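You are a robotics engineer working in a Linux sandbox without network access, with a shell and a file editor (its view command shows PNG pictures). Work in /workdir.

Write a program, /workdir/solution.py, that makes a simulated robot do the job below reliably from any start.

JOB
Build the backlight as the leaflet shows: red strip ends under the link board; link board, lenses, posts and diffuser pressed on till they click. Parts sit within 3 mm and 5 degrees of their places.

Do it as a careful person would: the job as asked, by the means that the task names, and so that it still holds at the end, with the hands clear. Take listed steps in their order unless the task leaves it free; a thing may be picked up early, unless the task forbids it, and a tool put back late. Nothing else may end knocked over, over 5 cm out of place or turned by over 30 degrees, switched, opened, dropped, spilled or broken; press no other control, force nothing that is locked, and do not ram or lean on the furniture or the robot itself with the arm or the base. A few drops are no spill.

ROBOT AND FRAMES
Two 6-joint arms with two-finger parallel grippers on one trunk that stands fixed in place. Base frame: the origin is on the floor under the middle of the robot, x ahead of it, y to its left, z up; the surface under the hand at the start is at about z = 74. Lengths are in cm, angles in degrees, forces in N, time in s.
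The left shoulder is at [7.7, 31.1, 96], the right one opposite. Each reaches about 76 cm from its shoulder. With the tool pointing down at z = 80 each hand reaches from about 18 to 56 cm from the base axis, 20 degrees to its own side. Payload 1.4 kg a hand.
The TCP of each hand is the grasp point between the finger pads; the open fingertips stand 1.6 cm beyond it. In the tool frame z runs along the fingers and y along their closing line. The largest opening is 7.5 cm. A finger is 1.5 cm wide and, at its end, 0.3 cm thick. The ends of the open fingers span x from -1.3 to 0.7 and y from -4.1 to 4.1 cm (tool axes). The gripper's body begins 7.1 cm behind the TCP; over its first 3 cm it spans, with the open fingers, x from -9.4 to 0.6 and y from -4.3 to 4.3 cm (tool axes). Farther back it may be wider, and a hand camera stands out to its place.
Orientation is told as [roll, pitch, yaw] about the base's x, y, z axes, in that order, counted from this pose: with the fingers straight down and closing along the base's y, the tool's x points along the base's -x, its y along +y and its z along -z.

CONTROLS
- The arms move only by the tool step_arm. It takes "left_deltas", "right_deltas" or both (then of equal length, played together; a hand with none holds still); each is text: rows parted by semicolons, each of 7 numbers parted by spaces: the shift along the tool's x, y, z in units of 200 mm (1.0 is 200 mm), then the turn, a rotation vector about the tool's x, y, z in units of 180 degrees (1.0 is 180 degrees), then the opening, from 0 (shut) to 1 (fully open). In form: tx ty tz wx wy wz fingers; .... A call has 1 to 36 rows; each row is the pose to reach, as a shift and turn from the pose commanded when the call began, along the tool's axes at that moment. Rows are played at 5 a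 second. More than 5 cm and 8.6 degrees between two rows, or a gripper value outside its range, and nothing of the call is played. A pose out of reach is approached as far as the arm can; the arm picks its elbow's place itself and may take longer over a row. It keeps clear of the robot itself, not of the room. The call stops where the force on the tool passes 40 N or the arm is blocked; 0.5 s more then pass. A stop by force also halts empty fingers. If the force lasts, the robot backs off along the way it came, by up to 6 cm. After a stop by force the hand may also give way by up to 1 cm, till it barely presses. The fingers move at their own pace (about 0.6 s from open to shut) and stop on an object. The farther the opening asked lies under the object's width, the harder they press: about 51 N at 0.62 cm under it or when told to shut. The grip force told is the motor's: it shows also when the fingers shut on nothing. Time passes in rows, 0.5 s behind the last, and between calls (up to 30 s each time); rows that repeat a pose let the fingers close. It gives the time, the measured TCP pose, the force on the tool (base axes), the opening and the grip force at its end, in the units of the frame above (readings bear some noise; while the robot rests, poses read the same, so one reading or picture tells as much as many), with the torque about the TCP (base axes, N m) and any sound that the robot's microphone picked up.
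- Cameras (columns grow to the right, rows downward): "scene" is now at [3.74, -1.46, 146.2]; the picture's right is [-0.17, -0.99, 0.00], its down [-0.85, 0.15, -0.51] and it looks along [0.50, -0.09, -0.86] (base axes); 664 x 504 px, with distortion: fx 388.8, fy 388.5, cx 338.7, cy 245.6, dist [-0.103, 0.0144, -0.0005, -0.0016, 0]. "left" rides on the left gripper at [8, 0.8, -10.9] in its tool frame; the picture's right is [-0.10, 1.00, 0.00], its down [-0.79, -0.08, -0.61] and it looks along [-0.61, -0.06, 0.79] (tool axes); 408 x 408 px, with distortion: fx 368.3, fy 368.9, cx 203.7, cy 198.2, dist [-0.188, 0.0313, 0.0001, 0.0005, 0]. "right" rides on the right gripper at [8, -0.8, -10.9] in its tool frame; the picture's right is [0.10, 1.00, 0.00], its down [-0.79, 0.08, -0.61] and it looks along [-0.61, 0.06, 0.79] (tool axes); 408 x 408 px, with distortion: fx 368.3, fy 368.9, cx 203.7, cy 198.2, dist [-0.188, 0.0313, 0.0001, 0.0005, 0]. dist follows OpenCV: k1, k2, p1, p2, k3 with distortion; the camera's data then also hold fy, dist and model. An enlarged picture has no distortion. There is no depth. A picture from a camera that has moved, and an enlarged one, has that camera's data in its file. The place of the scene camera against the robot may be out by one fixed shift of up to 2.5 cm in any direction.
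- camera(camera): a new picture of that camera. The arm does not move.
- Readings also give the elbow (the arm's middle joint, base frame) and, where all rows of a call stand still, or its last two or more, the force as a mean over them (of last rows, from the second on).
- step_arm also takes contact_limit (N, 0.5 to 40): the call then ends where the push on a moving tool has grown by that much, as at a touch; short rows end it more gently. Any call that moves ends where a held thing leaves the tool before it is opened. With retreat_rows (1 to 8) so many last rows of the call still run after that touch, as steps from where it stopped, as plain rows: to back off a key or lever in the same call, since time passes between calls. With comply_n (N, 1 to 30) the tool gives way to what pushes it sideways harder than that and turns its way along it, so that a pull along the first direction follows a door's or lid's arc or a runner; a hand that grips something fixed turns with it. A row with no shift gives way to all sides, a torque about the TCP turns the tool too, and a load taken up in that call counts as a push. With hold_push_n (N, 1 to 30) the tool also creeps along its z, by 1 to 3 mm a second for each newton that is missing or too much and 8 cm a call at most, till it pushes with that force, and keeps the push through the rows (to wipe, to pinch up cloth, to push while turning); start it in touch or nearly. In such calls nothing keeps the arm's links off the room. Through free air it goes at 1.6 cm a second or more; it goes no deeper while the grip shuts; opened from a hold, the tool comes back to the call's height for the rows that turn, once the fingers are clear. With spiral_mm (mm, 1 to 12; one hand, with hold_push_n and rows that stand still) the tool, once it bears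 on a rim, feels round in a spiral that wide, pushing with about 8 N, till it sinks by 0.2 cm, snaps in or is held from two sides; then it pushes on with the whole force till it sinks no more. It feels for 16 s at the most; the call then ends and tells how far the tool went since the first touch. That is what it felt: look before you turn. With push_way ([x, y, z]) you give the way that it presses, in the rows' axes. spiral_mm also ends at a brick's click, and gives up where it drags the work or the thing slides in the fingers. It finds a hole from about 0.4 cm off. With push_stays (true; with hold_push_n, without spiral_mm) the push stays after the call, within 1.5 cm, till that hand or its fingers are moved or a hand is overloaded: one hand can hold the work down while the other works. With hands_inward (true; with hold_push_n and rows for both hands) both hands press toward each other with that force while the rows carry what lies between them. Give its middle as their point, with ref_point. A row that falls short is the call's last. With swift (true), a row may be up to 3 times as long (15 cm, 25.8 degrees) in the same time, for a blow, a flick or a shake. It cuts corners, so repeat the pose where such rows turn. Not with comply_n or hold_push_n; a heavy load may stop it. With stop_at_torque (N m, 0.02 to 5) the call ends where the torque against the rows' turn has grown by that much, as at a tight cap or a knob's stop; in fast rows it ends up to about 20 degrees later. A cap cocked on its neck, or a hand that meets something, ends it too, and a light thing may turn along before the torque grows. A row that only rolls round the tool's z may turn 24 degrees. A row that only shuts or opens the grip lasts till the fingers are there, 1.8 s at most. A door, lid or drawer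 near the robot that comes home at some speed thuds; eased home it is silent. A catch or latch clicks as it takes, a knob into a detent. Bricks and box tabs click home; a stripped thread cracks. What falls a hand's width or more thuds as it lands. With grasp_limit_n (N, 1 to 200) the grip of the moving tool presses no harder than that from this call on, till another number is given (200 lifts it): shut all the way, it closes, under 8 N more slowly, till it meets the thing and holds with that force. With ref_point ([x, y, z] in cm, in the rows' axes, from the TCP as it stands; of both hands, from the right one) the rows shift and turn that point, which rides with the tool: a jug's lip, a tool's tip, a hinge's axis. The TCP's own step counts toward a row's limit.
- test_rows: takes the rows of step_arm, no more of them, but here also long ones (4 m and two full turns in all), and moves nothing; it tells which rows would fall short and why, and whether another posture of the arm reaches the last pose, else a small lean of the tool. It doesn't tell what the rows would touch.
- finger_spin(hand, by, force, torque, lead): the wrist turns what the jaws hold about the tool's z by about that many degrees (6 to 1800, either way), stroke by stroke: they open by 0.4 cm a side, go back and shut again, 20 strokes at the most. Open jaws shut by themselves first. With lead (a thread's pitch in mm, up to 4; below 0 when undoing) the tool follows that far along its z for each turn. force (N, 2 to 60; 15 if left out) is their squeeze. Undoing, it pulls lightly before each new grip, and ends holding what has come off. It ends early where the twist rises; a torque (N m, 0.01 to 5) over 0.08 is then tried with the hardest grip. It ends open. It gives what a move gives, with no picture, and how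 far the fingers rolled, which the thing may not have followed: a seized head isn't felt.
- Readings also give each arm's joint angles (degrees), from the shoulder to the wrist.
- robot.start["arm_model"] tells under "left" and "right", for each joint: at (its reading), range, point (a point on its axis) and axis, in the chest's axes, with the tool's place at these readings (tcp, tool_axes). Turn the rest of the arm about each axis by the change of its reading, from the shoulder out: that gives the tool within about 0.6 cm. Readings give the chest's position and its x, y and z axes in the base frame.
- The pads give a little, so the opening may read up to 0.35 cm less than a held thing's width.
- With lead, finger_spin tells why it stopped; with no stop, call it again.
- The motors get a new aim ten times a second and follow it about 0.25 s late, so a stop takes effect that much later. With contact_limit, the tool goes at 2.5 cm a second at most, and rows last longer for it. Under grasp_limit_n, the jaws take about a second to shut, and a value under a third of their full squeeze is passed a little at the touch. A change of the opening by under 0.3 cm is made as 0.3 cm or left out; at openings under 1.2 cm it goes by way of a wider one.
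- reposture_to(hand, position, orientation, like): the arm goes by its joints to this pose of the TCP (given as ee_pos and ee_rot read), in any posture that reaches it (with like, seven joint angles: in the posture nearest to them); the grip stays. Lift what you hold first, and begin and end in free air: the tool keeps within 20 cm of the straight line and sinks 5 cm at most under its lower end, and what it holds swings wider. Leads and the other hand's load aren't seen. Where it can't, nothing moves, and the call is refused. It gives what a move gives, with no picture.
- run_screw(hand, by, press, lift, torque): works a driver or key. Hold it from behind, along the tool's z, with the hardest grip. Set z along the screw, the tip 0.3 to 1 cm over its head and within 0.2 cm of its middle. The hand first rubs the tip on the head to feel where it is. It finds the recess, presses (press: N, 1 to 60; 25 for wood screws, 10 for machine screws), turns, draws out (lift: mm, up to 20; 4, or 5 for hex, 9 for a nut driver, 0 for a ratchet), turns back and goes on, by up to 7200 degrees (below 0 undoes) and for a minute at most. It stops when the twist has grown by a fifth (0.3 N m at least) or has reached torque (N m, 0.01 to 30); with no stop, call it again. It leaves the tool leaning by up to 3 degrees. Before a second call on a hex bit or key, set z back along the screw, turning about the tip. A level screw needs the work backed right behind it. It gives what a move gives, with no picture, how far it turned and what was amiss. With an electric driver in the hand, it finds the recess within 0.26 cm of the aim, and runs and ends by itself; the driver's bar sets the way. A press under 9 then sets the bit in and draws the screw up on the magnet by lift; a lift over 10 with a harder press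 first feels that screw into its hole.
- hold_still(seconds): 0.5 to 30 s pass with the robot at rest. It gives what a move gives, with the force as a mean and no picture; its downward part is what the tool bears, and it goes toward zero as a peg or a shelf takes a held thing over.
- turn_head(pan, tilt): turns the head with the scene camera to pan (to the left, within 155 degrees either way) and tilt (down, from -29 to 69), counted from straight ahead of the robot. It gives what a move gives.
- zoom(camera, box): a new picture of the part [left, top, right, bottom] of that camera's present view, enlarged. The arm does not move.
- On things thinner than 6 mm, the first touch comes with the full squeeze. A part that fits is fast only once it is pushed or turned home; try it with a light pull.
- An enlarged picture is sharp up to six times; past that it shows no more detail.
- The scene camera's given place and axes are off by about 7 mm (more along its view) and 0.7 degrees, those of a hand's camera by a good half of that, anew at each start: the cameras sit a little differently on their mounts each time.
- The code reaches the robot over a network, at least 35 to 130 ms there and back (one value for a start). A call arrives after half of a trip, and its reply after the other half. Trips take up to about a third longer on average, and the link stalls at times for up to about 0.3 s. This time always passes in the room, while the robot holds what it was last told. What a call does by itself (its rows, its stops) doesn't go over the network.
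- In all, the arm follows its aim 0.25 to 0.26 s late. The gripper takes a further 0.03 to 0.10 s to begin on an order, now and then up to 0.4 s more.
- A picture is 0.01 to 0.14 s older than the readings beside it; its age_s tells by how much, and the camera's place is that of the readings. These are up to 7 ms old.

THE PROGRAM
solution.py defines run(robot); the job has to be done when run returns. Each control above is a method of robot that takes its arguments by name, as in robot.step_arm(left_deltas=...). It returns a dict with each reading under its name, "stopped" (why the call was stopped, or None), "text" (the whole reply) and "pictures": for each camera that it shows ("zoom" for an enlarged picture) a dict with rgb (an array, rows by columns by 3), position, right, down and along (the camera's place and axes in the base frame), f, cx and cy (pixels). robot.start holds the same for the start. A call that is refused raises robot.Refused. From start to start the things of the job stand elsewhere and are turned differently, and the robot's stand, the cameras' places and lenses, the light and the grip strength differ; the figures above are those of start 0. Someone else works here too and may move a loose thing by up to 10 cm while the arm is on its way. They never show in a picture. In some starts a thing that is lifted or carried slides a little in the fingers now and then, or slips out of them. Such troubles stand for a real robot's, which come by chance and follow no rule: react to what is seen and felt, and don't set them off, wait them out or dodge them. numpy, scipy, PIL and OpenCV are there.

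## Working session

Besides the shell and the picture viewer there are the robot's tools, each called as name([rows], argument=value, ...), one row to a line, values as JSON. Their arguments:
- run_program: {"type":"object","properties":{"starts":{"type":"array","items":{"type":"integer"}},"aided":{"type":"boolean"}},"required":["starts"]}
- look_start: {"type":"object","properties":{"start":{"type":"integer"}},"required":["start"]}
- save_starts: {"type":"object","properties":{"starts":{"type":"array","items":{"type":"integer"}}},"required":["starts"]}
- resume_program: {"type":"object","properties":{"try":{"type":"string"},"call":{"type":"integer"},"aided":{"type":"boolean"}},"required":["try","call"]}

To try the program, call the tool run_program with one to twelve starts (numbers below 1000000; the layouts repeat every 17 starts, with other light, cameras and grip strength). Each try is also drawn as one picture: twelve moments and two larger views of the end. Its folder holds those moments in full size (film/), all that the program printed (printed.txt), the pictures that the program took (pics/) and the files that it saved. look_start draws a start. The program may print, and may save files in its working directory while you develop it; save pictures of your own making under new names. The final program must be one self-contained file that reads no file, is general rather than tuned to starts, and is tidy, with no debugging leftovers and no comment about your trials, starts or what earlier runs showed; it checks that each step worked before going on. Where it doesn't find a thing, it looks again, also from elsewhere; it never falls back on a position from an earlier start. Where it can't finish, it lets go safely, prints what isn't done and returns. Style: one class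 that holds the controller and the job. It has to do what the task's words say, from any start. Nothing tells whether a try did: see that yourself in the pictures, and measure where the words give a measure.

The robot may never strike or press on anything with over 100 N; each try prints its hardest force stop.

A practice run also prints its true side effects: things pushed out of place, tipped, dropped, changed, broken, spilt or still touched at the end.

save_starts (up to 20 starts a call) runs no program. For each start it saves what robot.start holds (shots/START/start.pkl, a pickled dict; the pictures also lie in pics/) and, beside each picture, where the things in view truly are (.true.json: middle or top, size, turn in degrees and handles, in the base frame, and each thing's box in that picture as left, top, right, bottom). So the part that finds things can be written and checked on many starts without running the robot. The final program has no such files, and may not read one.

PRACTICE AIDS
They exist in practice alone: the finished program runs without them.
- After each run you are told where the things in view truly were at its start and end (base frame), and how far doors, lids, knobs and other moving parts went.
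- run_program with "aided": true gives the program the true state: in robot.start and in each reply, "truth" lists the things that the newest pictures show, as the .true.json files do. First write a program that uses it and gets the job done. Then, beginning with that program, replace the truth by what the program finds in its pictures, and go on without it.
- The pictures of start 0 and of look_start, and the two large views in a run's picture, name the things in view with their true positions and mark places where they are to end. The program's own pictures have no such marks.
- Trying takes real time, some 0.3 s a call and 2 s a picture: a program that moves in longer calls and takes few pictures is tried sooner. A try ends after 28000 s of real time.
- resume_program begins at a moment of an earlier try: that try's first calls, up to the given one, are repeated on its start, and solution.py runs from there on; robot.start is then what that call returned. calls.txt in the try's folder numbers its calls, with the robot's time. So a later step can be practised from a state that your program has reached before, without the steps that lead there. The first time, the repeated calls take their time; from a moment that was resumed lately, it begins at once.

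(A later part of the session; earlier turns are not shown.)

```bash
cd /workdir; cat src/p3_base.py
```

```text
# ---------------------------------------------------------------- the robot

FULL_OPENING = 7.5
STIFFNESS = np.array([1.3, 1.25, 1.5, 0.2, 0.2, 0.2])      # N m per degree
TRAIL = np.array([[0.16, 0.95, 0.33, 0.35, 0.37, 0.33], [0.18, 0.73, 0.3, 0.28, 0.37, 0.3]])    # of a joint, either way
# A joint truly stands off its reading by an offset, by flex under weight, by backlash, and by a drifting rest.
JOINT_ERROR_MEAN = np.array([[0] * 6, [0, 0.05, 0.05, 0.38, 0.2, 0], [0.13, 0.04, 0, 0.02, 0.05, 0.06], [0] * 6])
JOINT_ERROR_SPREAD = np.array([[0.7, 0.7, 0.9, 1.7, 1.4, 2.0], [0.01, 0.03, 0.08, 0.2, 0.5, 0.3],
                               [0.06, 0.03, 0.03, 0.04, 0.05, 0.06], [0.08, 0.06, 0.06, 0.12, 0.12, 0.15]])
BASE_SPREAD = np.array([0.9, 0.4, 0.5, 0.2, 0.6, 0.1])
# Doubts, as spreads of a pose: of a loose part that is not quite where it was, and of a held one.
ASTRAY = np.array([0.6, 0.6, 0.25, 6, 6, 10])
CREPT, SLID = np.array([0.03, 0.01, 0.03, 0.2, 0.6, 0.2]), np.array([0.35, 0.03, 0.35, 2, 10, 2])
DETOUR, DRAG = 8, 5.0    # cost of setting a part down on its way; length of a drag
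PARKED = {"left": pose((26, 43, 100), DOWN), "right": pose((18, -55, 100), spin(-60 * Z) @ DOWN)}
ASIDE = {"left": np.array([38, 30, 92.0]), "right": np.array([36, -50, 92.0])}    # where a hand waits with a part
CLEAR_SPOT = np.array([38.0, 0.0, 0.0])    # a path that would meet something is bent toward this spot
CRUISE, APPROACH = TABLE + 6, 4.6          # lowest height on the way across; height of the first look over a goal
HOVER = 0.55                               # height over its entry at which a part is lined up
SIGHT = np.array([-0.45, 0.0, 0.89])       # tool axes: where a hand camera sees well, just ahead of the fingers
TILES = [[u, v, u + 224, v + 170] for v in (100, 250) for u in (30, 235, 440)]    # of the scene camera's view


class Backlight:
    """Controller and job. One Kalman filter holds the errors of arms and cameras and the poses of all parts."""

    def __init__(self, robot):
        self.robot = robot
        self.reply = robot.start
        self.clicks = 0
        self.covariance = np.zeros((0, 0))
        self.nodes, self.numbers = [], itertools.count()
        self.head = self.pan = None
        self.ground = np.full(MAP_SIZE, TABLE, np.float32)
        self.bare, self.beyond = np.zeros((2, *MAP_SIZE), bool)
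        self.arms = {hand: self.new_arm(hand) for hand in SIDE}
        self.seats = seats()
        self.setbacks = []
        self.up_to_date = False

    def note(self, text):
        print(f"{self.reply['time_s']:4.0f} s  {text}")

    def call(self, control, **arguments):
        """Calls a control of the robot, keeps its readings and listens for clicks."""
        try:
            reply = getattr(self.robot, control)(**arguments)
        except self.robot.Refused as refusal:
            raise RuntimeError(f"{control} was refused: {refusal}") from refusal
        heard = str(reply.get("heard"))
        self.clicks += ("snap" in heard or "click" in heard) - ("pop" in heard)
        if "left_ee_pos" in reply:
            self.reply = reply
        return reply

    # ------------------------------------------------------------ what is known

    def new_node(self, kind, covariance, **fields):
        old, size = len(self.covariance), len(covariance)
        self.covariance = np.pad(self.covariance, (0, size))
        self.covariance[old:, old:] = covariance
        node = Record(number=next(self.numbers), kind=kind, slots=np.arange(old, old + size), **fields)
        self.nodes.append(node)
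        return node

    def new_thing(self, kind, local, spread, parent=None):
        return self.new_node(kind, np.diag(np.square(spread)), local=local, parent=parent)

    def new_arm(self, hand):
        tool = self.read_tool(hand)
        joints = solve_joints(hand, tool)
        base = self.new_thing("base", pose(shoulder(hand)), BASE_SPREAD)
        arm = self.new_node("arm", np.diag(JOINT_ERROR_SPREAD.ravel() ** 2), hand=hand, parent=base, joints=joints,
                            aim=joints, aim_known=True, errors=JOINT_ERROR_MEAN.copy(), slack=np.zeros(6),
                            trail=TRAIL.copy(), opening=FULL_OPENING, grasp=None)
        arm.lens = prepare(self.robot.start["pictures"][hand])
        arm.mount = inverse(tool) @ arm.lens.told
        arm.camera = self.new_thing("camera", arm.mount, [0.3] * 3 + [0.35] * 3, arm)
        return arm

    def forget(self, node):
        keep = np.setdiff1d(np.arange(len(self.covariance)), node.slots)
        self.covariance = self.covariance[np.ix_(keep, keep)]
        self.nodes.remove(node)
        for other in self.nodes:
            other.slots = np.searchsorted(keep, other.slots)

    def loosen(self, node, spread):
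        self.covariance[node.slots, node.slots] += np.square(spread)

    def reattach(self, thing, parent, where, spread):
        """Gives a thing a new parent and a pose (in the base frame) that owes nothing to earlier pictures."""
        thing.parent, thing.local = parent, inverse(self.where(parent)) @ where
        self.covariance[thing.slots, :] = self.covariance[:, thing.slots] = 0
        self.loosen(thing, spread)

    def tie(self, thing, witness):
        """A thing on the table whose place was told by a camera or a hand shares that one's error."""
        point = thing.local[:3, 3]
        sight = point - self.where(witness)[:3, 3] if witness.kind == "camera" else Z
        rows = self.sensitivity(witness, point)
        rows[:3] -= np.outer(sight / sight[2], rows[2])
        rows[3:5] = 0
        shared = rows @ self.covariance
        self.covariance[thing.slots, :] += shared
        self.covariance[:, thing.slots] += shared.T
        self.covariance[np.ix_(thing.slots, thing.slots)] += shared @ rows.T

    def error_terms(self, arm, joints):
        return np.array([np.ones(6), weight_torques(arm.hand, joints), arm.slack, np.ones(6)])

    def joint_errors(self, arm, joints):
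        return (arm.errors * self.error_terms(arm, joints)).sum(axis=0)

    def footing(self, arm):
        """Takes the arm's nominal poses to true ones."""
        return arm.parent.local @ pose(-shoulder(arm.hand))

    def true_joints(self, arm, tools):
        return solve_joints(arm.hand, inverse(self.footing(arm)) @ tools)

    def motor_joints(self, arm, tool):
        """The joint readings at which the tool truly has this pose."""
        joints = self.true_joints(arm, tool)
        return joints - self.joint_errors(arm, joints)

    def where(self, node):
        if node is None:
            return np.eye(4)
        if node.kind == "arm":
            return self.footing(node) @ forward(node.hand, node.joints + self.joint_errors(node, node.joints))
        return self.where(node.parent) @ node.local

    def sensitivity(self, node, point):
        """How a node moves, as a twist about a point, with each unknown of the filter."""
        rows = np.zeros((6, len(self.covariance)))
        while node is not None:
            if node.kind == "arm":
                points, axes, _ = linkage(node.hand, node.joints + self.joint_errors(node, node.joints))
                columns = twist_columns(axes, carry(self.footing(node), points), point)
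                rows[:, node.slots] = np.hstack([columns * term for term in self.error_terms(node, node.joints)])
            else:
                axes = self.where(node.parent)[:3, :3]
                rows[:3, node.slots[:3]] = axes
                rows[:, node.slots[3:]] = twist_columns(axes.T, self.where(node)[:3, 3], point)
            node = node.parent
        return rows

    def absorb(self, fit):
        self.loosen(fit.node, fit.doubt)
        gain = self.covariance @ fit.sensitivity.T @ np.linalg.inv(np.eye(6) + fit.information @ fit.spread)
        change = gain @ fit.pull
        self.covariance -= gain @ fit.information @ fit.sensitivity @ self.covariance
        self.covariance = (self.covariance + self.covariance.T) / 2
        for node in self.nodes:
            if node.kind == "arm":
                node.errors += change[node.slots].reshape(4, 6)
            else:
                node.local = nudged(node.local, change[node.slots])

    # ------------------------------------------------------------ looking

    def things(self, *kinds):
        return [node for node in self.nodes if node.kind in (kinds or SHAPES)]

    def fingers(self, arm, nearer=0.0):
        half = self.reply[arm.hand + "_width"] / 2 - nearer
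        return [(FINGERS[side], self.where(arm) @ pose(side * half * Y)) for side in (1, -1)]

    def robot_shapes(self, camera):
        """The shapes of the robot that may hide something from a camera."""
        if camera is not self.head:
            return self.fingers(camera.parent, 0.04) + [(PALM, self.where(camera.parent))]
        found = [(PLATE, np.eye(4))]
        for arm in self.arms.values():
            points = carry(self.footing(arm), linkage(arm.hand, arm.joints)[0])
            found += [(limb, pose(a, swing(Z, b - a))) for limb, a, b in zip(LIMBS, points[1:], points[2:])]
            found += self.fingers(arm) + [(GRIPPER, self.where(arm))]
        return found

    def screens(self, picture, node):
        """The shapes that may stand between the camera and a thing."""
        eye, found = self.where(picture.camera)[:3, 3], self.robot_shapes(picture.camera)
        sight = unit(self.where(node)[:3, 3] - eye)
        for thing in self.things():
            body, where = SHAPES[thing.kind], self.where(thing)
            if thing is not node and norm(np.cross(where[:3, 3] - eye, sight)) < body.radius + SHAPES[node.kind].radius:
                found.append((body, where))
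        return found

    def compare(self, picture, node, doubt=0, body=None, where=None):
        """Matches a node with a picture; doubt is a spread added to its own for this search."""
        finger = body is not None
        body, where = (body, where) if finger else (SHAPES[node.kind], self.where(node))
        camera = self.where(picture.camera) @ picture.turned
        if not inside(picture, project(picture, carry(inverse(camera) @ where, body.edges[::5, :3]))).any():
            return None
        rows = self.sensitivity(node, where[:3, 3]) - self.sensitivity(picture.camera, where[:3, 3])
        doubt = np.zeros(len(node.slots)) + doubt
        own = rows[:, node.slots] * doubt
        spread = rows @ self.covariance @ rows.T + own @ own.T + np.diag([0.015] * 3 + [0.06] * 3) ** 2
        fit = match(picture, camera, body, where, spread, [] if finger else self.screens(picture, node))
        if fit:
            fit.node, fit.doubt, fit.sensitivity, fit.spread = node, doubt, rows, spread
            if node.kind == "lens" and node.parent is None and not right_way_up(picture, camera, nudged(where, fit.twist)):
                fit.share *= 0.6
        return fit

    def observe(self, picture, node, doubt=0, least=0.62, **finger):
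        """Takes in what a picture shows of a node. Tells whether it is there, or None where it is out of sight."""
        fit = self.compare(picture, node, doubt, **finger)
        if not fit or fit.count < 24:
            return None
        if fit.share < least or fit.surprise > 30:
            return False
        self.absorb(fit)
        return True

    def snap(self, arm, point=None, half=95):
        """A picture of a hand's camera: its whole view, or enlarged round a point."""
        if point is None:
            picture = self.call("camera", camera=arm.hand)["pictures"][arm.hand]
        else:
            pixel = project(arm.lens, carry(inverse(self.where(arm.camera)), point))
            pixel = np.clip(pixel, half, arm.lens.size - 1 - half).astype(int).tolist()
            box_ = [middle + side * half for side in (-1, 1) for middle in pixel]
            picture = self.call("zoom", camera=arm.hand, box=box_)["pictures"]["zoom"]
        picture = prepare(picture)
        picture.camera, picture.turned = arm.camera, np.eye(4)
        return picture

    def take_in(self, picture, but=None):
        """Observes the things in a picture, the large ones first, and drops small ones that are plainly not there."""
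        for thing in sorted(self.things(), key=lambda thing: (thing is not self.pan, -SHAPES[thing.kind].radius)):
            if thing is not but and self.observe(picture, thing) is False and thing.kind in ROUND and not thing.parent:
                if self.observe(picture, thing, ASTRAY, least=0.7) is False:
                    self.forget(thing)
                    self.up_to_date &= self.missing(thing.kind) <= 0

    def look_at(self, arm, thing, point=None, half=95):
        """Takes in a new picture, with one thing last. Tells whether that one is there, or None."""
        picture = self.snap(arm, point, half)
        self.take_in(picture, thing)
        return picture, self.observe(picture, thing)

    # ------------------------------------------------------------ moving

    def read_tool(self, hand):
        turn = Rotation.from_euler("xyz", self.reply[hand + "_ee_rot"], degrees=True).as_matrix()
        return pose(self.reply[hand + "_ee_pos"], turn @ DOWN)

    def track(self, arm, joints):
        """Takes new joint readings: backlash is taken up, and the drifting errors lose their memory."""
        change = joints - arm.joints
        arm.joints, arm.slack = joints, np.clip(arm.slack - change / 0.2, -1, 1)
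        kept = np.exp(-np.minimum(abs(change), 0.5) / 3 - norm(change) / 40)
        slots = arm.slots[-6:]
        arm.errors[-1] *= kept
        self.covariance[slots, :] *= kept[:, None]
        self.covariance[:, slots] *= kept
        self.covariance[slots, slots] += (1 - kept ** 2) * JOINT_ERROR_SPREAD[-1] ** 2

    def play(self, arm, path):
        """Plays joint aims, one to a row."""
        for first in range(0, len(path), 36):
            rows, back = path[first:first + 36], inverse(forward(arm.hand, arm.aim))
            steps = [back @ forward(arm.hand, joints) for joints in rows]
            numbers = [(*step[:3, 3] / 20, *spin_of(step) / 180, arm.opening / FULL_OPENING) for step in steps]
            text = ";".join(" ".join(f"{number:.6f}" for number in row) for row in numbers)
            reply = self.call("step_arm", **{arm.hand + "_deltas": text})
            stop = reply["stopped"] or ("out of reach" in reply["text"] and "a pose is out of reach")
            joints = solve_joints(arm.hand, self.read_tool(arm.hand))
            if len(rows) > 1:
                self.track(arm, joints - rows[-1] + rows[-2])
            self.track(arm, joints)
            arm.aim = rows[-1]
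            if stop:
                arm.aim, arm.aim_known = joints, False
                raise RuntimeError(f"the {arm.hand} arm stopped: {stop}")

    def rows_along(self, arm, corners, pace=1.0):
        """Rows along a line of joint aims, easing in and out."""
        corners = np.array([arm.aim, *corners])
        tools = [forward(arm.hand, joints) for joints in corners]
        lengths = [max(norm(b[:3, 3] - a[:3, 3]) / 4.2, norm(spin_of(inverse(a) @ b)) / 7.4, abs(step).max() / 9, 1e-6)
                   for a, b, step in zip(tools, tools[1:], np.diff(corners, axis=0))]
        along = np.r_[0, np.cumsum(lengths)] / pace
        count = int(np.ceil(along[-1] + min(2, 3 * along[-1])))
        speeds = np.minimum(1, 0.35 * np.minimum(np.arange(count) + 1, count - np.arange(count)))
        while speeds.sum() < along[-1] and count > 1:
            speeds = np.insert(speeds, len(speeds) // 2, 1)
        marks = np.cumsum(speeds) / speeds.sum() * along[-1]
        return list(np.array([np.interp(marks, along, column) for column in corners.T]).T)

    def reach(self, arm, goal, via=(), pace=1.0, free=True):
        """Brings the joint readings to a goal, aiming past it by what each joint trails."""
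        before, last_leg = arm.joints, goal - (via[-1] if len(via) else arm.joints)
        way = (last_leg > 0).astype(int)
        ahead = arm.trail[way, range(6)]
        aim = np.where(abs(last_leg) > 0.04, goal + np.sign(last_leg) * ahead, goal if len(via) else arm.aim)
        rows = self.rows_along(arm, np.clip([*via, aim], JOINT_LOW + 0.3, JOINT_HIGH - 0.3), pace)
        self.play(arm, rows + rows[-1:])
        if free and not len(via):
            slid = (arm.joints - before) * np.sign(last_leg) > 0.08
            surplus = np.clip((arm.aim - arm.joints) * np.sign(last_leg), -0.3, TRAIL[0] + 0.7) - ahead
            arm.trail[way, range(6)] += np.where(slid, 0.3 * surplus, 0.6 * np.maximum(surplus, 0) * (abs(last_leg) > 0.04))

    def glide(self, arm, tool, pace=0.6, free=True):
        """A straight move of the tool to a true pose."""
        start = self.where(arm)
        twist = twist_to(tool, start)
        count = int(norm(twist[:3]) / 3)
        via = [self.motor_joints(arm, nudged(start, twist * k / (count + 1))) for k in range(1, count + 1)]
        self.reach(arm, self.motor_joints(arm, tool), via, pace, free)

    def bulk(self, arm):
        """Points round a hand and what it holds, in the tool's frame."""
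        if not arm.grasp:
            return hand_points(arm.opening)
        thing = arm.grasp.thing
        return np.vstack([hand_points(arm.grasp.width), carry(thing.local, SHAPES[thing.kind].points)])

    def travel(self, arm, tool):
        """Up, across and down to a true pose, round the robot's plate and the tall things."""
        self.regain_aim(arm)
        start, goal = self.true_joints(arm, np.array([self.where(arm), tool]))
        count, points = int(abs(goal - start).max() / 6) + 1, self.bulk(arm)
        step = twist_to(tool, self.where(arm))
        if norm(step * (1, 1, 0, 0.2, 0.2, 0.2)) < 2:
            return self.glide(arm, tool) if norm(step) > 0.01 else None
        tools = self.footing(arm) @ [forward(arm.hand, joints) for joints in np.linspace(start, goal, count + 1)]
        tools[:, 2, 3] = np.linspace(tools[0, 2, 3], tools[-1, 2, 3], count + 1)
        lifts = np.maximum(CRUISE - carry_each(tools, points)[..., 2].min(axis=1), 0)
        tools[:, 2, 3] += lifts
        ways, bends = unit((CLEAR_SPOT - tools[:, :3, 3]) * (1, 0.5, 0)), np.zeros(count + 1)
        for _ in range(14):
            bent = shifted(tools, ways * bends[:, None])
            bends[1:-1] += (hits_plate(bent, points) | (clearance(self.ground, bent, points) < 0))[1:-1]
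        bends[1:-1] = np.max([bends[1:-1] + 1.5 * (bends[1:-1] > 0), bends[:-2] - 1, bends[2:] - 1], axis=0)
        via = [self.motor_joints(arm, step) for step in shifted(tools, ways * bends[:, None])]
        return self.reach(arm, self.motor_joints(arm, tool), via[int(lifts[0] < 0.3):len(via) - int(lifts[-1] < 0.3)])

    def park(self, arm):
        """Takes a hand out of the way of the other one and of the scene camera."""
        now, goal = self.where(arm), PARKED[arm.hand]
        if arm.grasp:
            turn = heading(ASIDE[arm.hand] - shoulder(arm.hand)) - SIDE[arm.hand] * arm.joints[0]
            goal = pose(ASIDE[arm.hand], spin(turn * Z) @ now[:3, :3])
        if norm(goal[:3, 3] - now[:3, 3]) > 4:
            self.travel(arm, goal)

    def go(self, arm, tool):
        """Travels to a true pose, with the other hand out of the way."""
        for other in self.arms.values():
            if other is not arm:
                self.park(other)
        self.travel(arm, tool)

    def regain_aim(self, arm):
        """After a stop the robot's own aim is unknown; a move by joints, in free air, sets it anew."""
        if not arm.aim_known:
            joints = np.clip(arm.joints, JOINT_LOW + 2, JOINT_HIGH - 2)
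            tool = shifted(forward(arm.hand, joints), 0.5 * Z)
            turn = Rotation.from_matrix(tool[:3, :3] @ DOWN).as_euler("xyz", degrees=True)
            self.call("reposture_to", hand=arm.hand, position=tool[:3, 3].tolist(), orientation=turn.tolist(),
                      like=list(self.reply[arm.hand + "_joint angles"]))
            arm.aim, arm.aim_known = solve_joints(arm.hand, tool), True
            self.track(arm, solve_joints(arm.hand, self.read_tool(arm.hand)))

    def grip(self, arm, opening, rows=4):
        arm.opening = float(np.clip(opening, 0, FULL_OPENING))
        self.play(arm, [arm.aim] * rows)
        return self.reply[arm.hand + "_width"]

    def levers(self, arm, point):
        points, axes, _ = linkage(arm.hand, arm.joints + self.joint_errors(arm, arm.joints))
        return twist_columns(axes, carry(self.footing(arm), points), point)

    def trim(self, arm, point, shift, turn):
        """A small level shift of a point and a turn about the vertical, by the wrist alone."""
        rows = self.levers(arm, point)[[0, 1, 5], 3:] * [[1], [1], [0.1]]
        change = np.linalg.solve(rows.T @ rows + 1e-4 * np.eye(3), rows.T @ (shift[0], shift[1], 0.1 * turn))
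        self.reach(arm, arm.joints + np.r_[0, 0, 0, change])

    def lowered(self, arm, where, drop):
        """Where a pose that rides with the hand gets to when the shoulder alone lowers it."""
        lever = self.levers(arm, where[:3, 3])[:, 1]
        return nudged(where, -drop * lever / lever[2])

    def lower(self, arm, point, drop):
        """Lowers a point by the shoulder alone: that way no joint can run ahead of another."""
        self.reach(arm, arm.joints - np.eye(6)[1] * drop / self.levers(arm, point)[2, 1], pace=0.4, free=False)

    def loaded(self, arm, force):
        """How far the soft joints must aim past their places for the fingertips to press down with a force."""
        lever = self.levers(arm, carry(self.where(arm), 1.3 * Z))[2]
        bends = -force * lever * 180 / np.pi / 100 / STIFFNESS
        return bends + np.clip(bends, -TRAIL[0], TRAIL[1])

    def push(self, arm, force, rows=3):
        path = self.rows_along(arm, [arm.joints + self.loaded(arm, force)], 0.5)
        self.play(arm, path + path[-1:] * rows)
```

```bash
cd /workdir; cat src/p4_find.py src/p5_plan.py
```

```text
    # ------------------------------------------------------------ finding things

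    def loose(self, *kinds):
        return [thing for thing in self.things(*kinds) if thing.parent is None]

    def missing(self, kind):
        return COUNT[kind] - len(self.things(kind))

    def heights(self, *but):
        """A map of how high things stand on the table."""
        heights = self.ground.copy()
        for thing in self.things():
            if thing not in but and thing.parent not in self.arms.values():
                stamp(heights, SHAPES[thing.kind], self.where(thing))
        return heights

    def lens_of(self, picture):
        return self.where(picture.camera) @ picture.turned

    def spot(self, plan, pixels, height):
        """The points at a height that pixels of a plan show."""
        camera = self.lens_of(plan)
        rays = np.insert((pixels - plan.centre) / plan.focal, 2, 1, axis=-1) @ camera[:3, :3].T
        return camera[:3, 3] + rays * (height - camera[2, 3]) / rays[..., 2:]

    def table_spots(self, plan):
        return self.spot(plan, np.dstack(np.meshgrid(*map(np.arange, plan.size))), TABLE)

    def covered(self, plan, things, swell=0.0, shapes=()):
        """The pixels of a plan that some things, or other shapes, cover."""
        mask, view = np.zeros(plan.size[::-1], np.uint8), inverse(self.lens_of(plan))
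        for body, where in [*shapes, *((SHAPES[thing.kind], self.where(thing)) for thing in things)]:
            paint(mask, plan, body, view @ where, swell / plan.cell)
        return mask > 0

    def plan_of(self, pictures, camera, low, high, cell):
        plan = from_above(pictures, self.where(camera), low, high, cell)
        plan.camera = camera
        plan.seen &= ~self.covered(plan, (), 0.1, self.robot_shapes(camera))
        return plan

    def rests(self, plan, kind, pixel, anchor, axes, heights):
        """Guesses at a part, turned about like this, whose anchor point shows at a pixel: kind, pose and spread."""
        body, level = SHAPES[kind], TABLE + 0.5
        for _ in range(2):
            start = pose(self.spot(plan, pixel, level) - axes @ anchor, axes)
            level = carry(settle(body, start, heights), anchor)[2]
        poses = []
        for shift in 0.3 * np.array([0 * X, X, -X, Y, -Y]):
            where = settle(body, shifted(start, shift), heights)
            where = shifted(where, self.spot(plan, pixel, carry(where, anchor)[2]) - carry(where, anchor))
            if all(abs(carry(where, body.corners) - carry(other, body.corners))[:, 2].max() > 0.15 for other in poses):
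                poses.append(where)
        play = 0.3 if len(poses) > 1 else 0.03 if level < TABLE + 0.9 and angle(poses[0][2, :3], axes[2]) < 8 else 0.08
        reach = np.maximum(abs((body.corners - body.middle) @ axes.T).max(axis=0), 0.9)
        spread = np.array([0.3, 0.3, play, *np.degrees(0.6 * play / reach[1::-1]), np.degrees(0.3 / reach.max())])
        return [(kind, where, spread) for where in poses]

    def posit(self, plan, guess):
        """Enters a guess among the things. The pan is never entered twice: it is moved, with all that sits in it."""
        kind, where, spread = guess
        thing = self.pan if kind == "pan" and self.pan else self.new_thing(kind, where, spread)
        self.reattach(thing, None, where, spread)
        self.tie(thing, plan.camera)
        return thing

    def adopt(self, plan, guesses, least, enough=0.9):
        """Matches guesses with a plan, and keeps the best if that much of its outline is found."""
        best = None
        for guess in guesses:
            thing = self.posit(plan, guess)
            fit = self.compare(plan, thing)
            if thing is not self.pan:
                self.forget(thing)
            merit = fit.share - 0.004 * fit.surprise if fit and fit.count >= 24 else 0
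            merit -= 0.14 * (guess[0] == "lens" and abs(guess[1][2, 2]) < 0.5)    # a lens seldom lies on its side
            self.log("guess", guess[0], guess[1][:3, 3], angle(guess[1][:3, 2], Z), merit)
            if merit > least:
                best, least = guess, merit
            if merit > enough:
                break
        if best is None:
            return None
        thing = self.posit(plan, best)
        self.observe(plan, thing, least=0)
        return thing

    def large_guesses(self, plan, kind, pixel, yaw):
        height = PATTERNS[kind][0]
        if kind in ("pan", "mat", "rack"):
            place = self.spot(plan, pixel, TABLE + height) - height * Z
            for turn in (yaw, yaw + 180) if kind == "pan" else (yaw,):
                yield kind, pose(place, spin(turn * Z)), np.array([0.6, 0.6, 0.02, 0.08, 0.08, 2])
            return
        heights = self.heights(*self.loose("lens", "post"))
        for roll in (0, 90, -90, 180) if kind == "board" else (0,):
            yield from self.rests(plan, kind, pixel, height * Z, spin(yaw * Z) @ spin(roll * Y), heights)

    def find_large(self, plan, kind):
        """Looks for one more thing of a kind by its pattern of colours."""
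        free = plan.seen & ~self.covered(plan, self.loose(kind) if kind != "pan" else (), 0.2)
        free &= ~self.covered(plan, [seat.thing for seat in self.seats if seat.thing and kind != "pan"], 0.2)
        masks = {name: mask & free for name, mask in colours(plan.rgb).items()}
        for score, pixel, yaw in pattern_peaks(masks, plan.cell, PATTERNS[kind][1], 4, 4):
            self.log("peak", kind, score)
            if score > 0.2:
                thing = self.adopt(plan, self.large_guesses(plan, kind, pixel, yaw), 0.6, 0.9 + (kind == "pan"))
                if thing:
                    return thing
        return None

    def small_guesses(self, plan, blot, heights):
        """Ways in which a lens or a post may lie at a pale blot, the likeliest first."""
        sizes, ways = np.linalg.eigh(np.cov(blot.T))
        yaw = heading(ways[:, 1] * (1, -1))
        posts = [("post", yaw, 90), ("post", yaw + 180, 90), ("post", 0, 0)]
        lenses = [("lens", 0, 0), ("lens", 0, 180), ("lens", yaw + 90, 90), ("lens", yaw - 90, 90)]
        for kind, turn, tilt in lenses + posts if sizes[1] < 1.9 * sizes[0] else posts + lenses:
            if self.missing(kind) > -2:
                axes = spin(turn * Z) @ spin(tilt * Y)
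                yield from self.rests(plan, kind, blot.mean(axis=0), SHAPES[kind].middle, axes, heights)

    def find_small(self, plan):
        """Looks for lenses and posts among the pale blots of a plan."""
        scale, red = 1 / plan.cell, cv2.GaussianBlur(plan.rgb[..., 0], (0, 0), 0.08 / plan.cell)
        pale = red - cv2.morphologyEx(red, cv2.MORPH_OPEN, np.ones((int(2.6 * scale) | 1,) * 2, np.uint8)) > 45
        floor = self.covered(plan, (), 0, [(PAN_MOUTH, self.where(self.pan))]) & plan.seen
        if floor.any():
            pale[floor] = red[floor] > 1.17 * np.percentile(red[floor], 65)
        pale &= (red > 115) & colours(plan.rgb)["plain"] & plan.seen & ~height_at(self.beyond, self.table_spots(plan))
        pale &= ~self.covered(plan, self.things("diffuser", "strip", "board", "lens", "post"), 0.2)
        pale = cv2.morphologyEx(pale.astype(np.uint8), cv2.MORPH_OPEN, disc(0.45 * scale))
        heights = cv2.morphologyEx(self.heights(*self.things("lens", "post")), cv2.MORPH_OPEN, np.ones((5, 5), np.uint8))
        for _ in range(25):
            _, density, _, peak = cv2.minMaxLoc(cv2.GaussianBlur(pale.astype(np.float32), (0, 0), 0.5 * scale))
            if density < 0.35:
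                break
            near = cv2.circle(np.zeros_like(pale), peak, int(2 * scale), 1, -1) & pale
            labels = cv2.connectedComponents(near)[1]
            blot = np.argwhere(labels == labels[peak[::-1]] if labels[peak[::-1]] else near)[:, ::-1]
            self.log("blot", density, len(blot) / scale ** 2)
            thing = self.adopt(plan, self.small_guesses(plan, blot, heights), 0.66) if len(blot) < 8 * scale ** 2 else None
            pale[self.covered(plan, [thing] if thing else (), 0.2)] = 0
            cv2.circle(pale, peak, int(0.9 * scale), 0, -1)

    def chart(self, plan):
        """Maps the bare table, what lies beyond it, and the tall things behind the parts."""
        masks = colours(plan.rgb)
        blue = cv2.morphologyEx(np.uint8(masks["blue"] & plan.seen), cv2.MORPH_OPEN, disc(9))
        rims = cv2.findContours(blue, cv2.RETR_EXTERNAL, cv2.CHAIN_APPROX_SIMPLE)[0]
        rims = [rim for rim in rims if cv2.contourArea(rim) * plan.cell ** 2 > 300]
        if not rims:
            raise RuntimeError("the table is not in view")
        table = cv2.fillConvexPoly(np.zeros_like(blue), cv2.convexHull(np.vstack(rims)), 1) > 0
        other = plan.seen & (blue == 0) & ~self.covered(plan, self.things(), 0.5, [(PAN_MOUTH, self.where(self.pan))])
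        other = cv2.morphologyEx(other.astype(np.uint8), cv2.MORPH_OPEN, disc(2.5 / plan.cell))
        other = cv2.morphologyEx(other, cv2.MORPH_CLOSE, np.ones((int(4 / plan.cell) | 1,) * 2, np.uint8)) > 0
        spots = self.table_spots(plan)
        tall = other & ((spots[..., 0] > 52) | (spots[..., 1] > 46))
        floor = cv2.dilate(np.uint8(masks["light"] & plan.seen & ~table), disc(1 / plan.cell)) > 0
        cells = np.dstack([*(MAP_CORNER[:, None, None] + CELL * np.indices(MAP_SIZE)), np.full(MAP_SIZE, TABLE)])
        pixels = np.clip(project(plan, carry(inverse(self.lens_of(plan)), cells)), 0, plan.size - 1).astype(int)
        self.bare, self.beyond, tall = (mask[pixels[..., 1], pixels[..., 0]]
                                        for mask in (table & ~other, tall | floor, tall))
        self.ground = np.float32(TABLE + 20 * tall)

    def overview(self):
        """A plan of the whole table from the scene camera, with the hands out of the way."""
        for arm in self.arms.values():
            self.park(arm)
        tiles = [prepare(self.call("zoom", camera="scene", box=tile)["pictures"]["zoom"]) for tile in TILES]
        self.head = self.head or self.new_thing("camera", tiles[0].told, [1.2] * 3 + [0.5] * 3)
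        return self.plan_of(tiles, self.head, (14, -78), (84, 66), 0.1)

    def find_pan(self, plan):
        """Makes sure of the pan's place. Tells whether it is new."""
        if self.pan and self.observe(plan, self.pan, (0.05, 0.05, 0, 0, 0, 0.2), least=0.72) is not False:
            return False
        before = self.pan.local if self.pan else None
        pan = self.find_large(plan, "pan")
        if not pan and before is None:
            raise RuntimeError("the pan is not in view")
        if not pan:
            self.posit(plan, ("pan", before, (0.3, 0.3, 0.02, 0.08, 0.08, 1)))
        self.pan = pan or self.pan
        return before is None or norm(twist_to(self.pan.local, before)[:2]) > 0.3

    def survey(self):
        """Brings the list of things in line with what the scene camera shows. Tells whether the pan has moved."""
        plan = self.overview()
        moved = self.find_pan(plan)
        for thing in self.loose():
            if thing is not self.pan and self.observe(plan, thing, least=0.8) is False:
                self.forget(thing)
        for kind in ("mat", "rack", "diffuser", "strip", "board"):
            while self.missing(kind) and self.find_large(plan, kind):
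                pass
        if not self.holder():
            self.chart(plan)
        self.find_small(plan)
        self.up_to_date = True
        return moved

    def viewpoint(self, arm, target, turn):
        """The easiest tool pose, rolled by a turn, from which a hand's camera looks at a point."""
        tools, costs = [], []
        for lean, side, distance in itertools.product(range(-30, 41, 10), (-20, 0, 20), (23, 28, 34)):
            axes = spin(heading(target - shoulder(arm.hand)) * Z) @ spin(-lean * Y) @ spin(side * X) @ spin(turn * Z) @ DOWN
            tools.append(pose(target - axes @ (distance * SIGHT + arm.mount[:3, 3]), axes))
            costs.append(distance / 4 + (angle(axes @ SIGHT, -Z) / 25) ** 2)
        tools, points = np.array(tools), hand_points(FULL_OPENING)
        costs += self.effort(arm, tools)
        costs[hits_plate(shifted(tools, -2 * X), points) | (clearance(self.ground, tools, points) < 7)] = np.inf
        return tools[costs.argmin()] if np.isfinite(costs.min()) else None

    def rummage(self, arm, picture, target):
        """Looks for parts that are not on the list in a picture of a hand's camera."""
        plan = self.plan_of([picture], arm.camera, target[:2] - 16, target[:2] + 16, 0.07)
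        for kind in ("strip", "board"):
            if self.missing(kind):
                self.find_large(plan, kind)
        self.find_small(plan)

    def search(self, kind):
        """Looks over the table with the hands' cameras for a part that the scene camera does not show."""
        spots = [self.where(self.pan)[:3, 3]]
        spots += [np.array([x, y, TABLE]) for x in (24, 42, 58) for y in (-45, -25, -5, 15, 35)]
        for target, turn in itertools.product(spots, (-70, 70)):
            arm = self.arms["left" if target[1] > 0 else "right"]
            tool = self.viewpoint(arm, target, turn)
            if tool is not None and not self.loose(kind):
                arm.opening = FULL_OPENING
                self.go(arm, tool)
                picture = self.snap(arm)
                self.take_in(picture)
                self.rummage(arm, picture, target)

    def calibrate(self, arm):
        """Learns an arm's errors from views of its own fingers and of the pan. Tells whether the pan was seen."""
        seen = 0
        for turn, opening in ((-60, 7.5), (60, 2), (0, 4.5)):
            tool = self.viewpoint(arm, self.where(self.pan)[:3, 3], turn)
            if tool is not None:
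                arm.opening = opening
                self.go(arm, tool)
                picture = self.snap(arm)
                for finger in range(2):
                    body, where = self.fingers(arm)[finger]
                    self.observe(picture, arm, body=body, where=where)
                if self.observe(picture, self.pan):
                    seen += 1
                    self.take_in(picture, self.pan)
        return seen > 1

    def log(self, *words):
        pass

    # ------------------------------------------------------------ planning

    def holder(self):
        return next((arm for arm in self.arms.values() if arm.grasp), None)

    def effort(self, arm, tools):
        return strain(arm.hand, self.true_joints(arm, tools), tools)

    def visit_costs(self, arm, tools, heights=None, points=None):
        """The cost of coming down to each tool pose: infinite where the hand can't, or would meet something."""
        costs = self.effort(arm, tools)
        index = np.flatnonzero(np.isfinite(costs))
        above = shifted(tools[index], APPROACH * Z)
        barred = hits_plate(tools[index], BODY_POINTS) | hits_plate(above, BODY_POINTS)
        barred |= joint_margin(self.true_joints(arm, above)) < 0.5
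        if heights is not None:
            overlap = -clearance(heights, tools[index], points)
            costs[index] += 30 * np.maximum(overlap - 0.05, 0)
            barred |= overlap > 0.25
        costs[index[barred]] = np.inf
        for failed in self.setbacks:
            apart, alike = norm(tools[:, :3, 3] - failed[:3, 3]), (tools[:, :3, :3] * failed[:3, :3]).sum(axis=1)
            costs += 3 * (apart < 9) * (alike[:, 1] ** 2 > 0.9) + 3 * (apart < 2) * (alike[:, 2] > 0.98)
        return costs

    def picks(self, thing, where):
        """The grasps that the arms can reach on a part that lies like this."""
        heights = self.heights(thing)
        found, options = grasps(thing.kind, where, heights), []
        in_the_way = (abs(carry(inverse(self.where(self.pan)), where[:3, 3])[:2]) < (14, 9)).all()
        for arm in self.arms.values() if found else ():
            costs = self.visit_costs(arm, where @ np.array([grasp.hold for grasp in found])) - 20 * in_the_way
            options += [Record(**vars(grasp), arm=arm, thing=thing, heights=heights, effort=grasp.cost + cost)
                        for grasp, cost in zip(found, costs) if np.isfinite(cost)]
        return options

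    def seat_plan(self, grasp, seat):
        """The cost of taking a part to its seat with a grasp, and the best of the part's turns there."""
        ways = SYMMETRY[seat.kind]
        tools = self.where(self.pan) @ seat.local @ ways @ grasp.hold
        costs = 1.5 * self.visit_costs(grasp.arm, tools, grasp.heights, hand_points(grasp.width + 0.5, grasp.width))
        return costs.min(), ways[costs.argmin()]

    def free_places(self, seat, heights):
        """Places where a part may be left on its way to a seat, with a cost for each."""
        heights = np.where(self.bare, heights, TABLE + 20)
        edges = cv2.morphologyEx(heights, cv2.MORPH_GRADIENT, np.ones((3, 3), np.uint8)) > 0.2
        room = cv2.distanceTransform(np.uint8(~edges), cv2.DIST_L2, 3) * CELL
        spots = MAP_CORNER + 10 * CELL * np.argwhere(self.bare[::10, ::10])
        goal = carry(self.where(self.pan), seat.local[:3, 3])
        next_hand = min(SIDE, key=lambda hand: norm(shoulder(hand) - goal))
        costs = ((norm(spots - shoulder(next_hand)[:2]) - 38) / 9) ** 2 + np.maximum(30 - spots[:, 0], 0)
        costs += 10 / np.clip(height_at(room, spots), 1, 6) if seat.kind in ROUND else 1
        best = np.argsort(costs)[:800]
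        places = shifted(np.tile(turns(30), (len(best), 1, 1)), np.repeat(np.c_[spots[best], 0 * best], 12, axis=0))
        places[:, 2, 3] = beds(seat.kind, places, heights)
        safe = np.isfinite(places[:, 2, 3])
        return Record(poses=places[safe], costs=np.repeat(costs[best], 12)[safe])

    def rest_plans(self, grasp, places, limit=np.inf):
        """Ways to set a part down from a grasp, so that it stands better or lies nearer; the best first."""
        options = []
        for poise in poises(grasp.thing.kind, grasp.hold, grasp.width + 0.8)[:6]:
            if poise.cost > limit:
                break
            tools, rests = places.poses @ poise.tool, places.poses @ poise.rest
            best = np.argsort(places.costs + self.visit_costs(grasp.arm, tools))[:150]
            costs = self.visit_costs(grasp.arm, tools[best], grasp.heights, hand_points(grasp.width + 0.8))
            options += [Record(tool=tools[k], rest=rests[k], flips=poise.flips, cost=cost + poise.cost + places.costs[k])
                        for k, cost in zip(best, costs) if np.isfinite(cost)]
        return sorted(options, key=lambda option: option.cost)

    def best_grasp(self, options, seat, by_stages=True):
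        """The grasp that gets a part to a seat most easily, at once or by way of a resting place."""
        best, least, places = None, np.inf, {}
        options = sorted(options, key=lambda grasp: grasp.effort)
        for grasp in options:
            if grasp.effort < least:
                grasp.total = grasp.effort + self.seat_plan(grasp, seat)[0]
                best, least = (grasp, grasp.total) if grasp.total < least else (best, least)
        for grasp in options if by_stages else ():
            if grasp.effort + DETOUR < least:
                key = grasp.thing.number
                places[key] = places.get(key) or self.free_places(seat, grasp.heights)
                plans = self.rest_plans(grasp, places[key], least - grasp.effort - DETOUR)
                if plans and grasp.effort + DETOUR + plans[0].cost < least:
                    best, least = grasp, grasp.effort + DETOUR + plans[0].cost
                    grasp.total = least
        return best

    def best_rest(self, grasp, seat):
        """The way to set a held part down from which it gets on best, or None."""
        tried = []
        for plan in self.rest_plans(grasp, self.free_places(seat, grasp.heights)):
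            if all(norm(twist_to(plan.rest, other.rest) * (1, 1, 1, 0.1, 0.1, 0.06)) > 3.5 for other in tried):
                onward = self.best_grasp(self.picks(grasp.thing, plan.rest), seat, plan.flips > 0)
                plan.total = plan.cost + (onward.total if onward else 100)
                tried.append(plan)
            if len(tried) >= (4 if any(other.total < 100 for other in tried) else 10):
                break
        return min(tried, key=lambda plan: plan.total, default=None)

    def drag_plans(self, thing):
        """Ways to slide a part with the closed fingertips to where it can be pinched."""
        body, where, points = SHAPES[thing.kind], self.where(thing), hand_points(0)
        heights, all_heights, middle = self.heights(thing), self.heights(), carry(where, body.middle)
        for degrees in range(0, 360, 30):
            way = spin(degrees * Z) @ X
            path = np.array([shifted(where, way * length) for length in np.linspace(0.5, DRAG, 10)])
            if clearance(heights, path, body.points).min() < -0.15 or not height_at(self.bare, middle + DRAG * way):
                continue
            onward = min((grasp.effort for grasp in self.picks(thing, path[-1])), default=np.inf)
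            rear = min(((middle - carry(where, body.corners)) @ way).max(), 5)
            for arm in self.arms.values() if np.isfinite(onward) else ():
                tools, costs = [], []
                for lean, roll, back in itertools.product(range(-30, 67, 6), range(-90, 91, 45), (1.1, 0.5, 0.1, -0.3)):
                    axes = spin(heading(middle - shoulder(arm.hand)) * Z) @ spin(-lean * Y) @ spin(roll * Z) @ DOWN
                    tip = axes @ points[(points[:24] @ axes[2]).argmin()]
                    tools.append(pose(middle - (rear + back) * way - tip, axes))
                    costs.append(onward - 8 * back)
                tools = np.array(tools)
                tools[:, 2, 3] -= np.minimum(clearance(all_heights, tools, points), clearance(heights, tools, points) - 0.25)
                costs += self.visit_costs(arm, tools) + self.visit_costs(arm, shifted(tools, DRAG * way), heights, points)
                costs[clearance(all_heights, shifted(tools, way), points) > 0.1] = np.inf
                if np.isfinite(costs.min()):
                    yield Record(arm=arm, thing=thing, way=way, cost=costs.min(), hold=inverse(where) @ tools[costs.argmin()])
```

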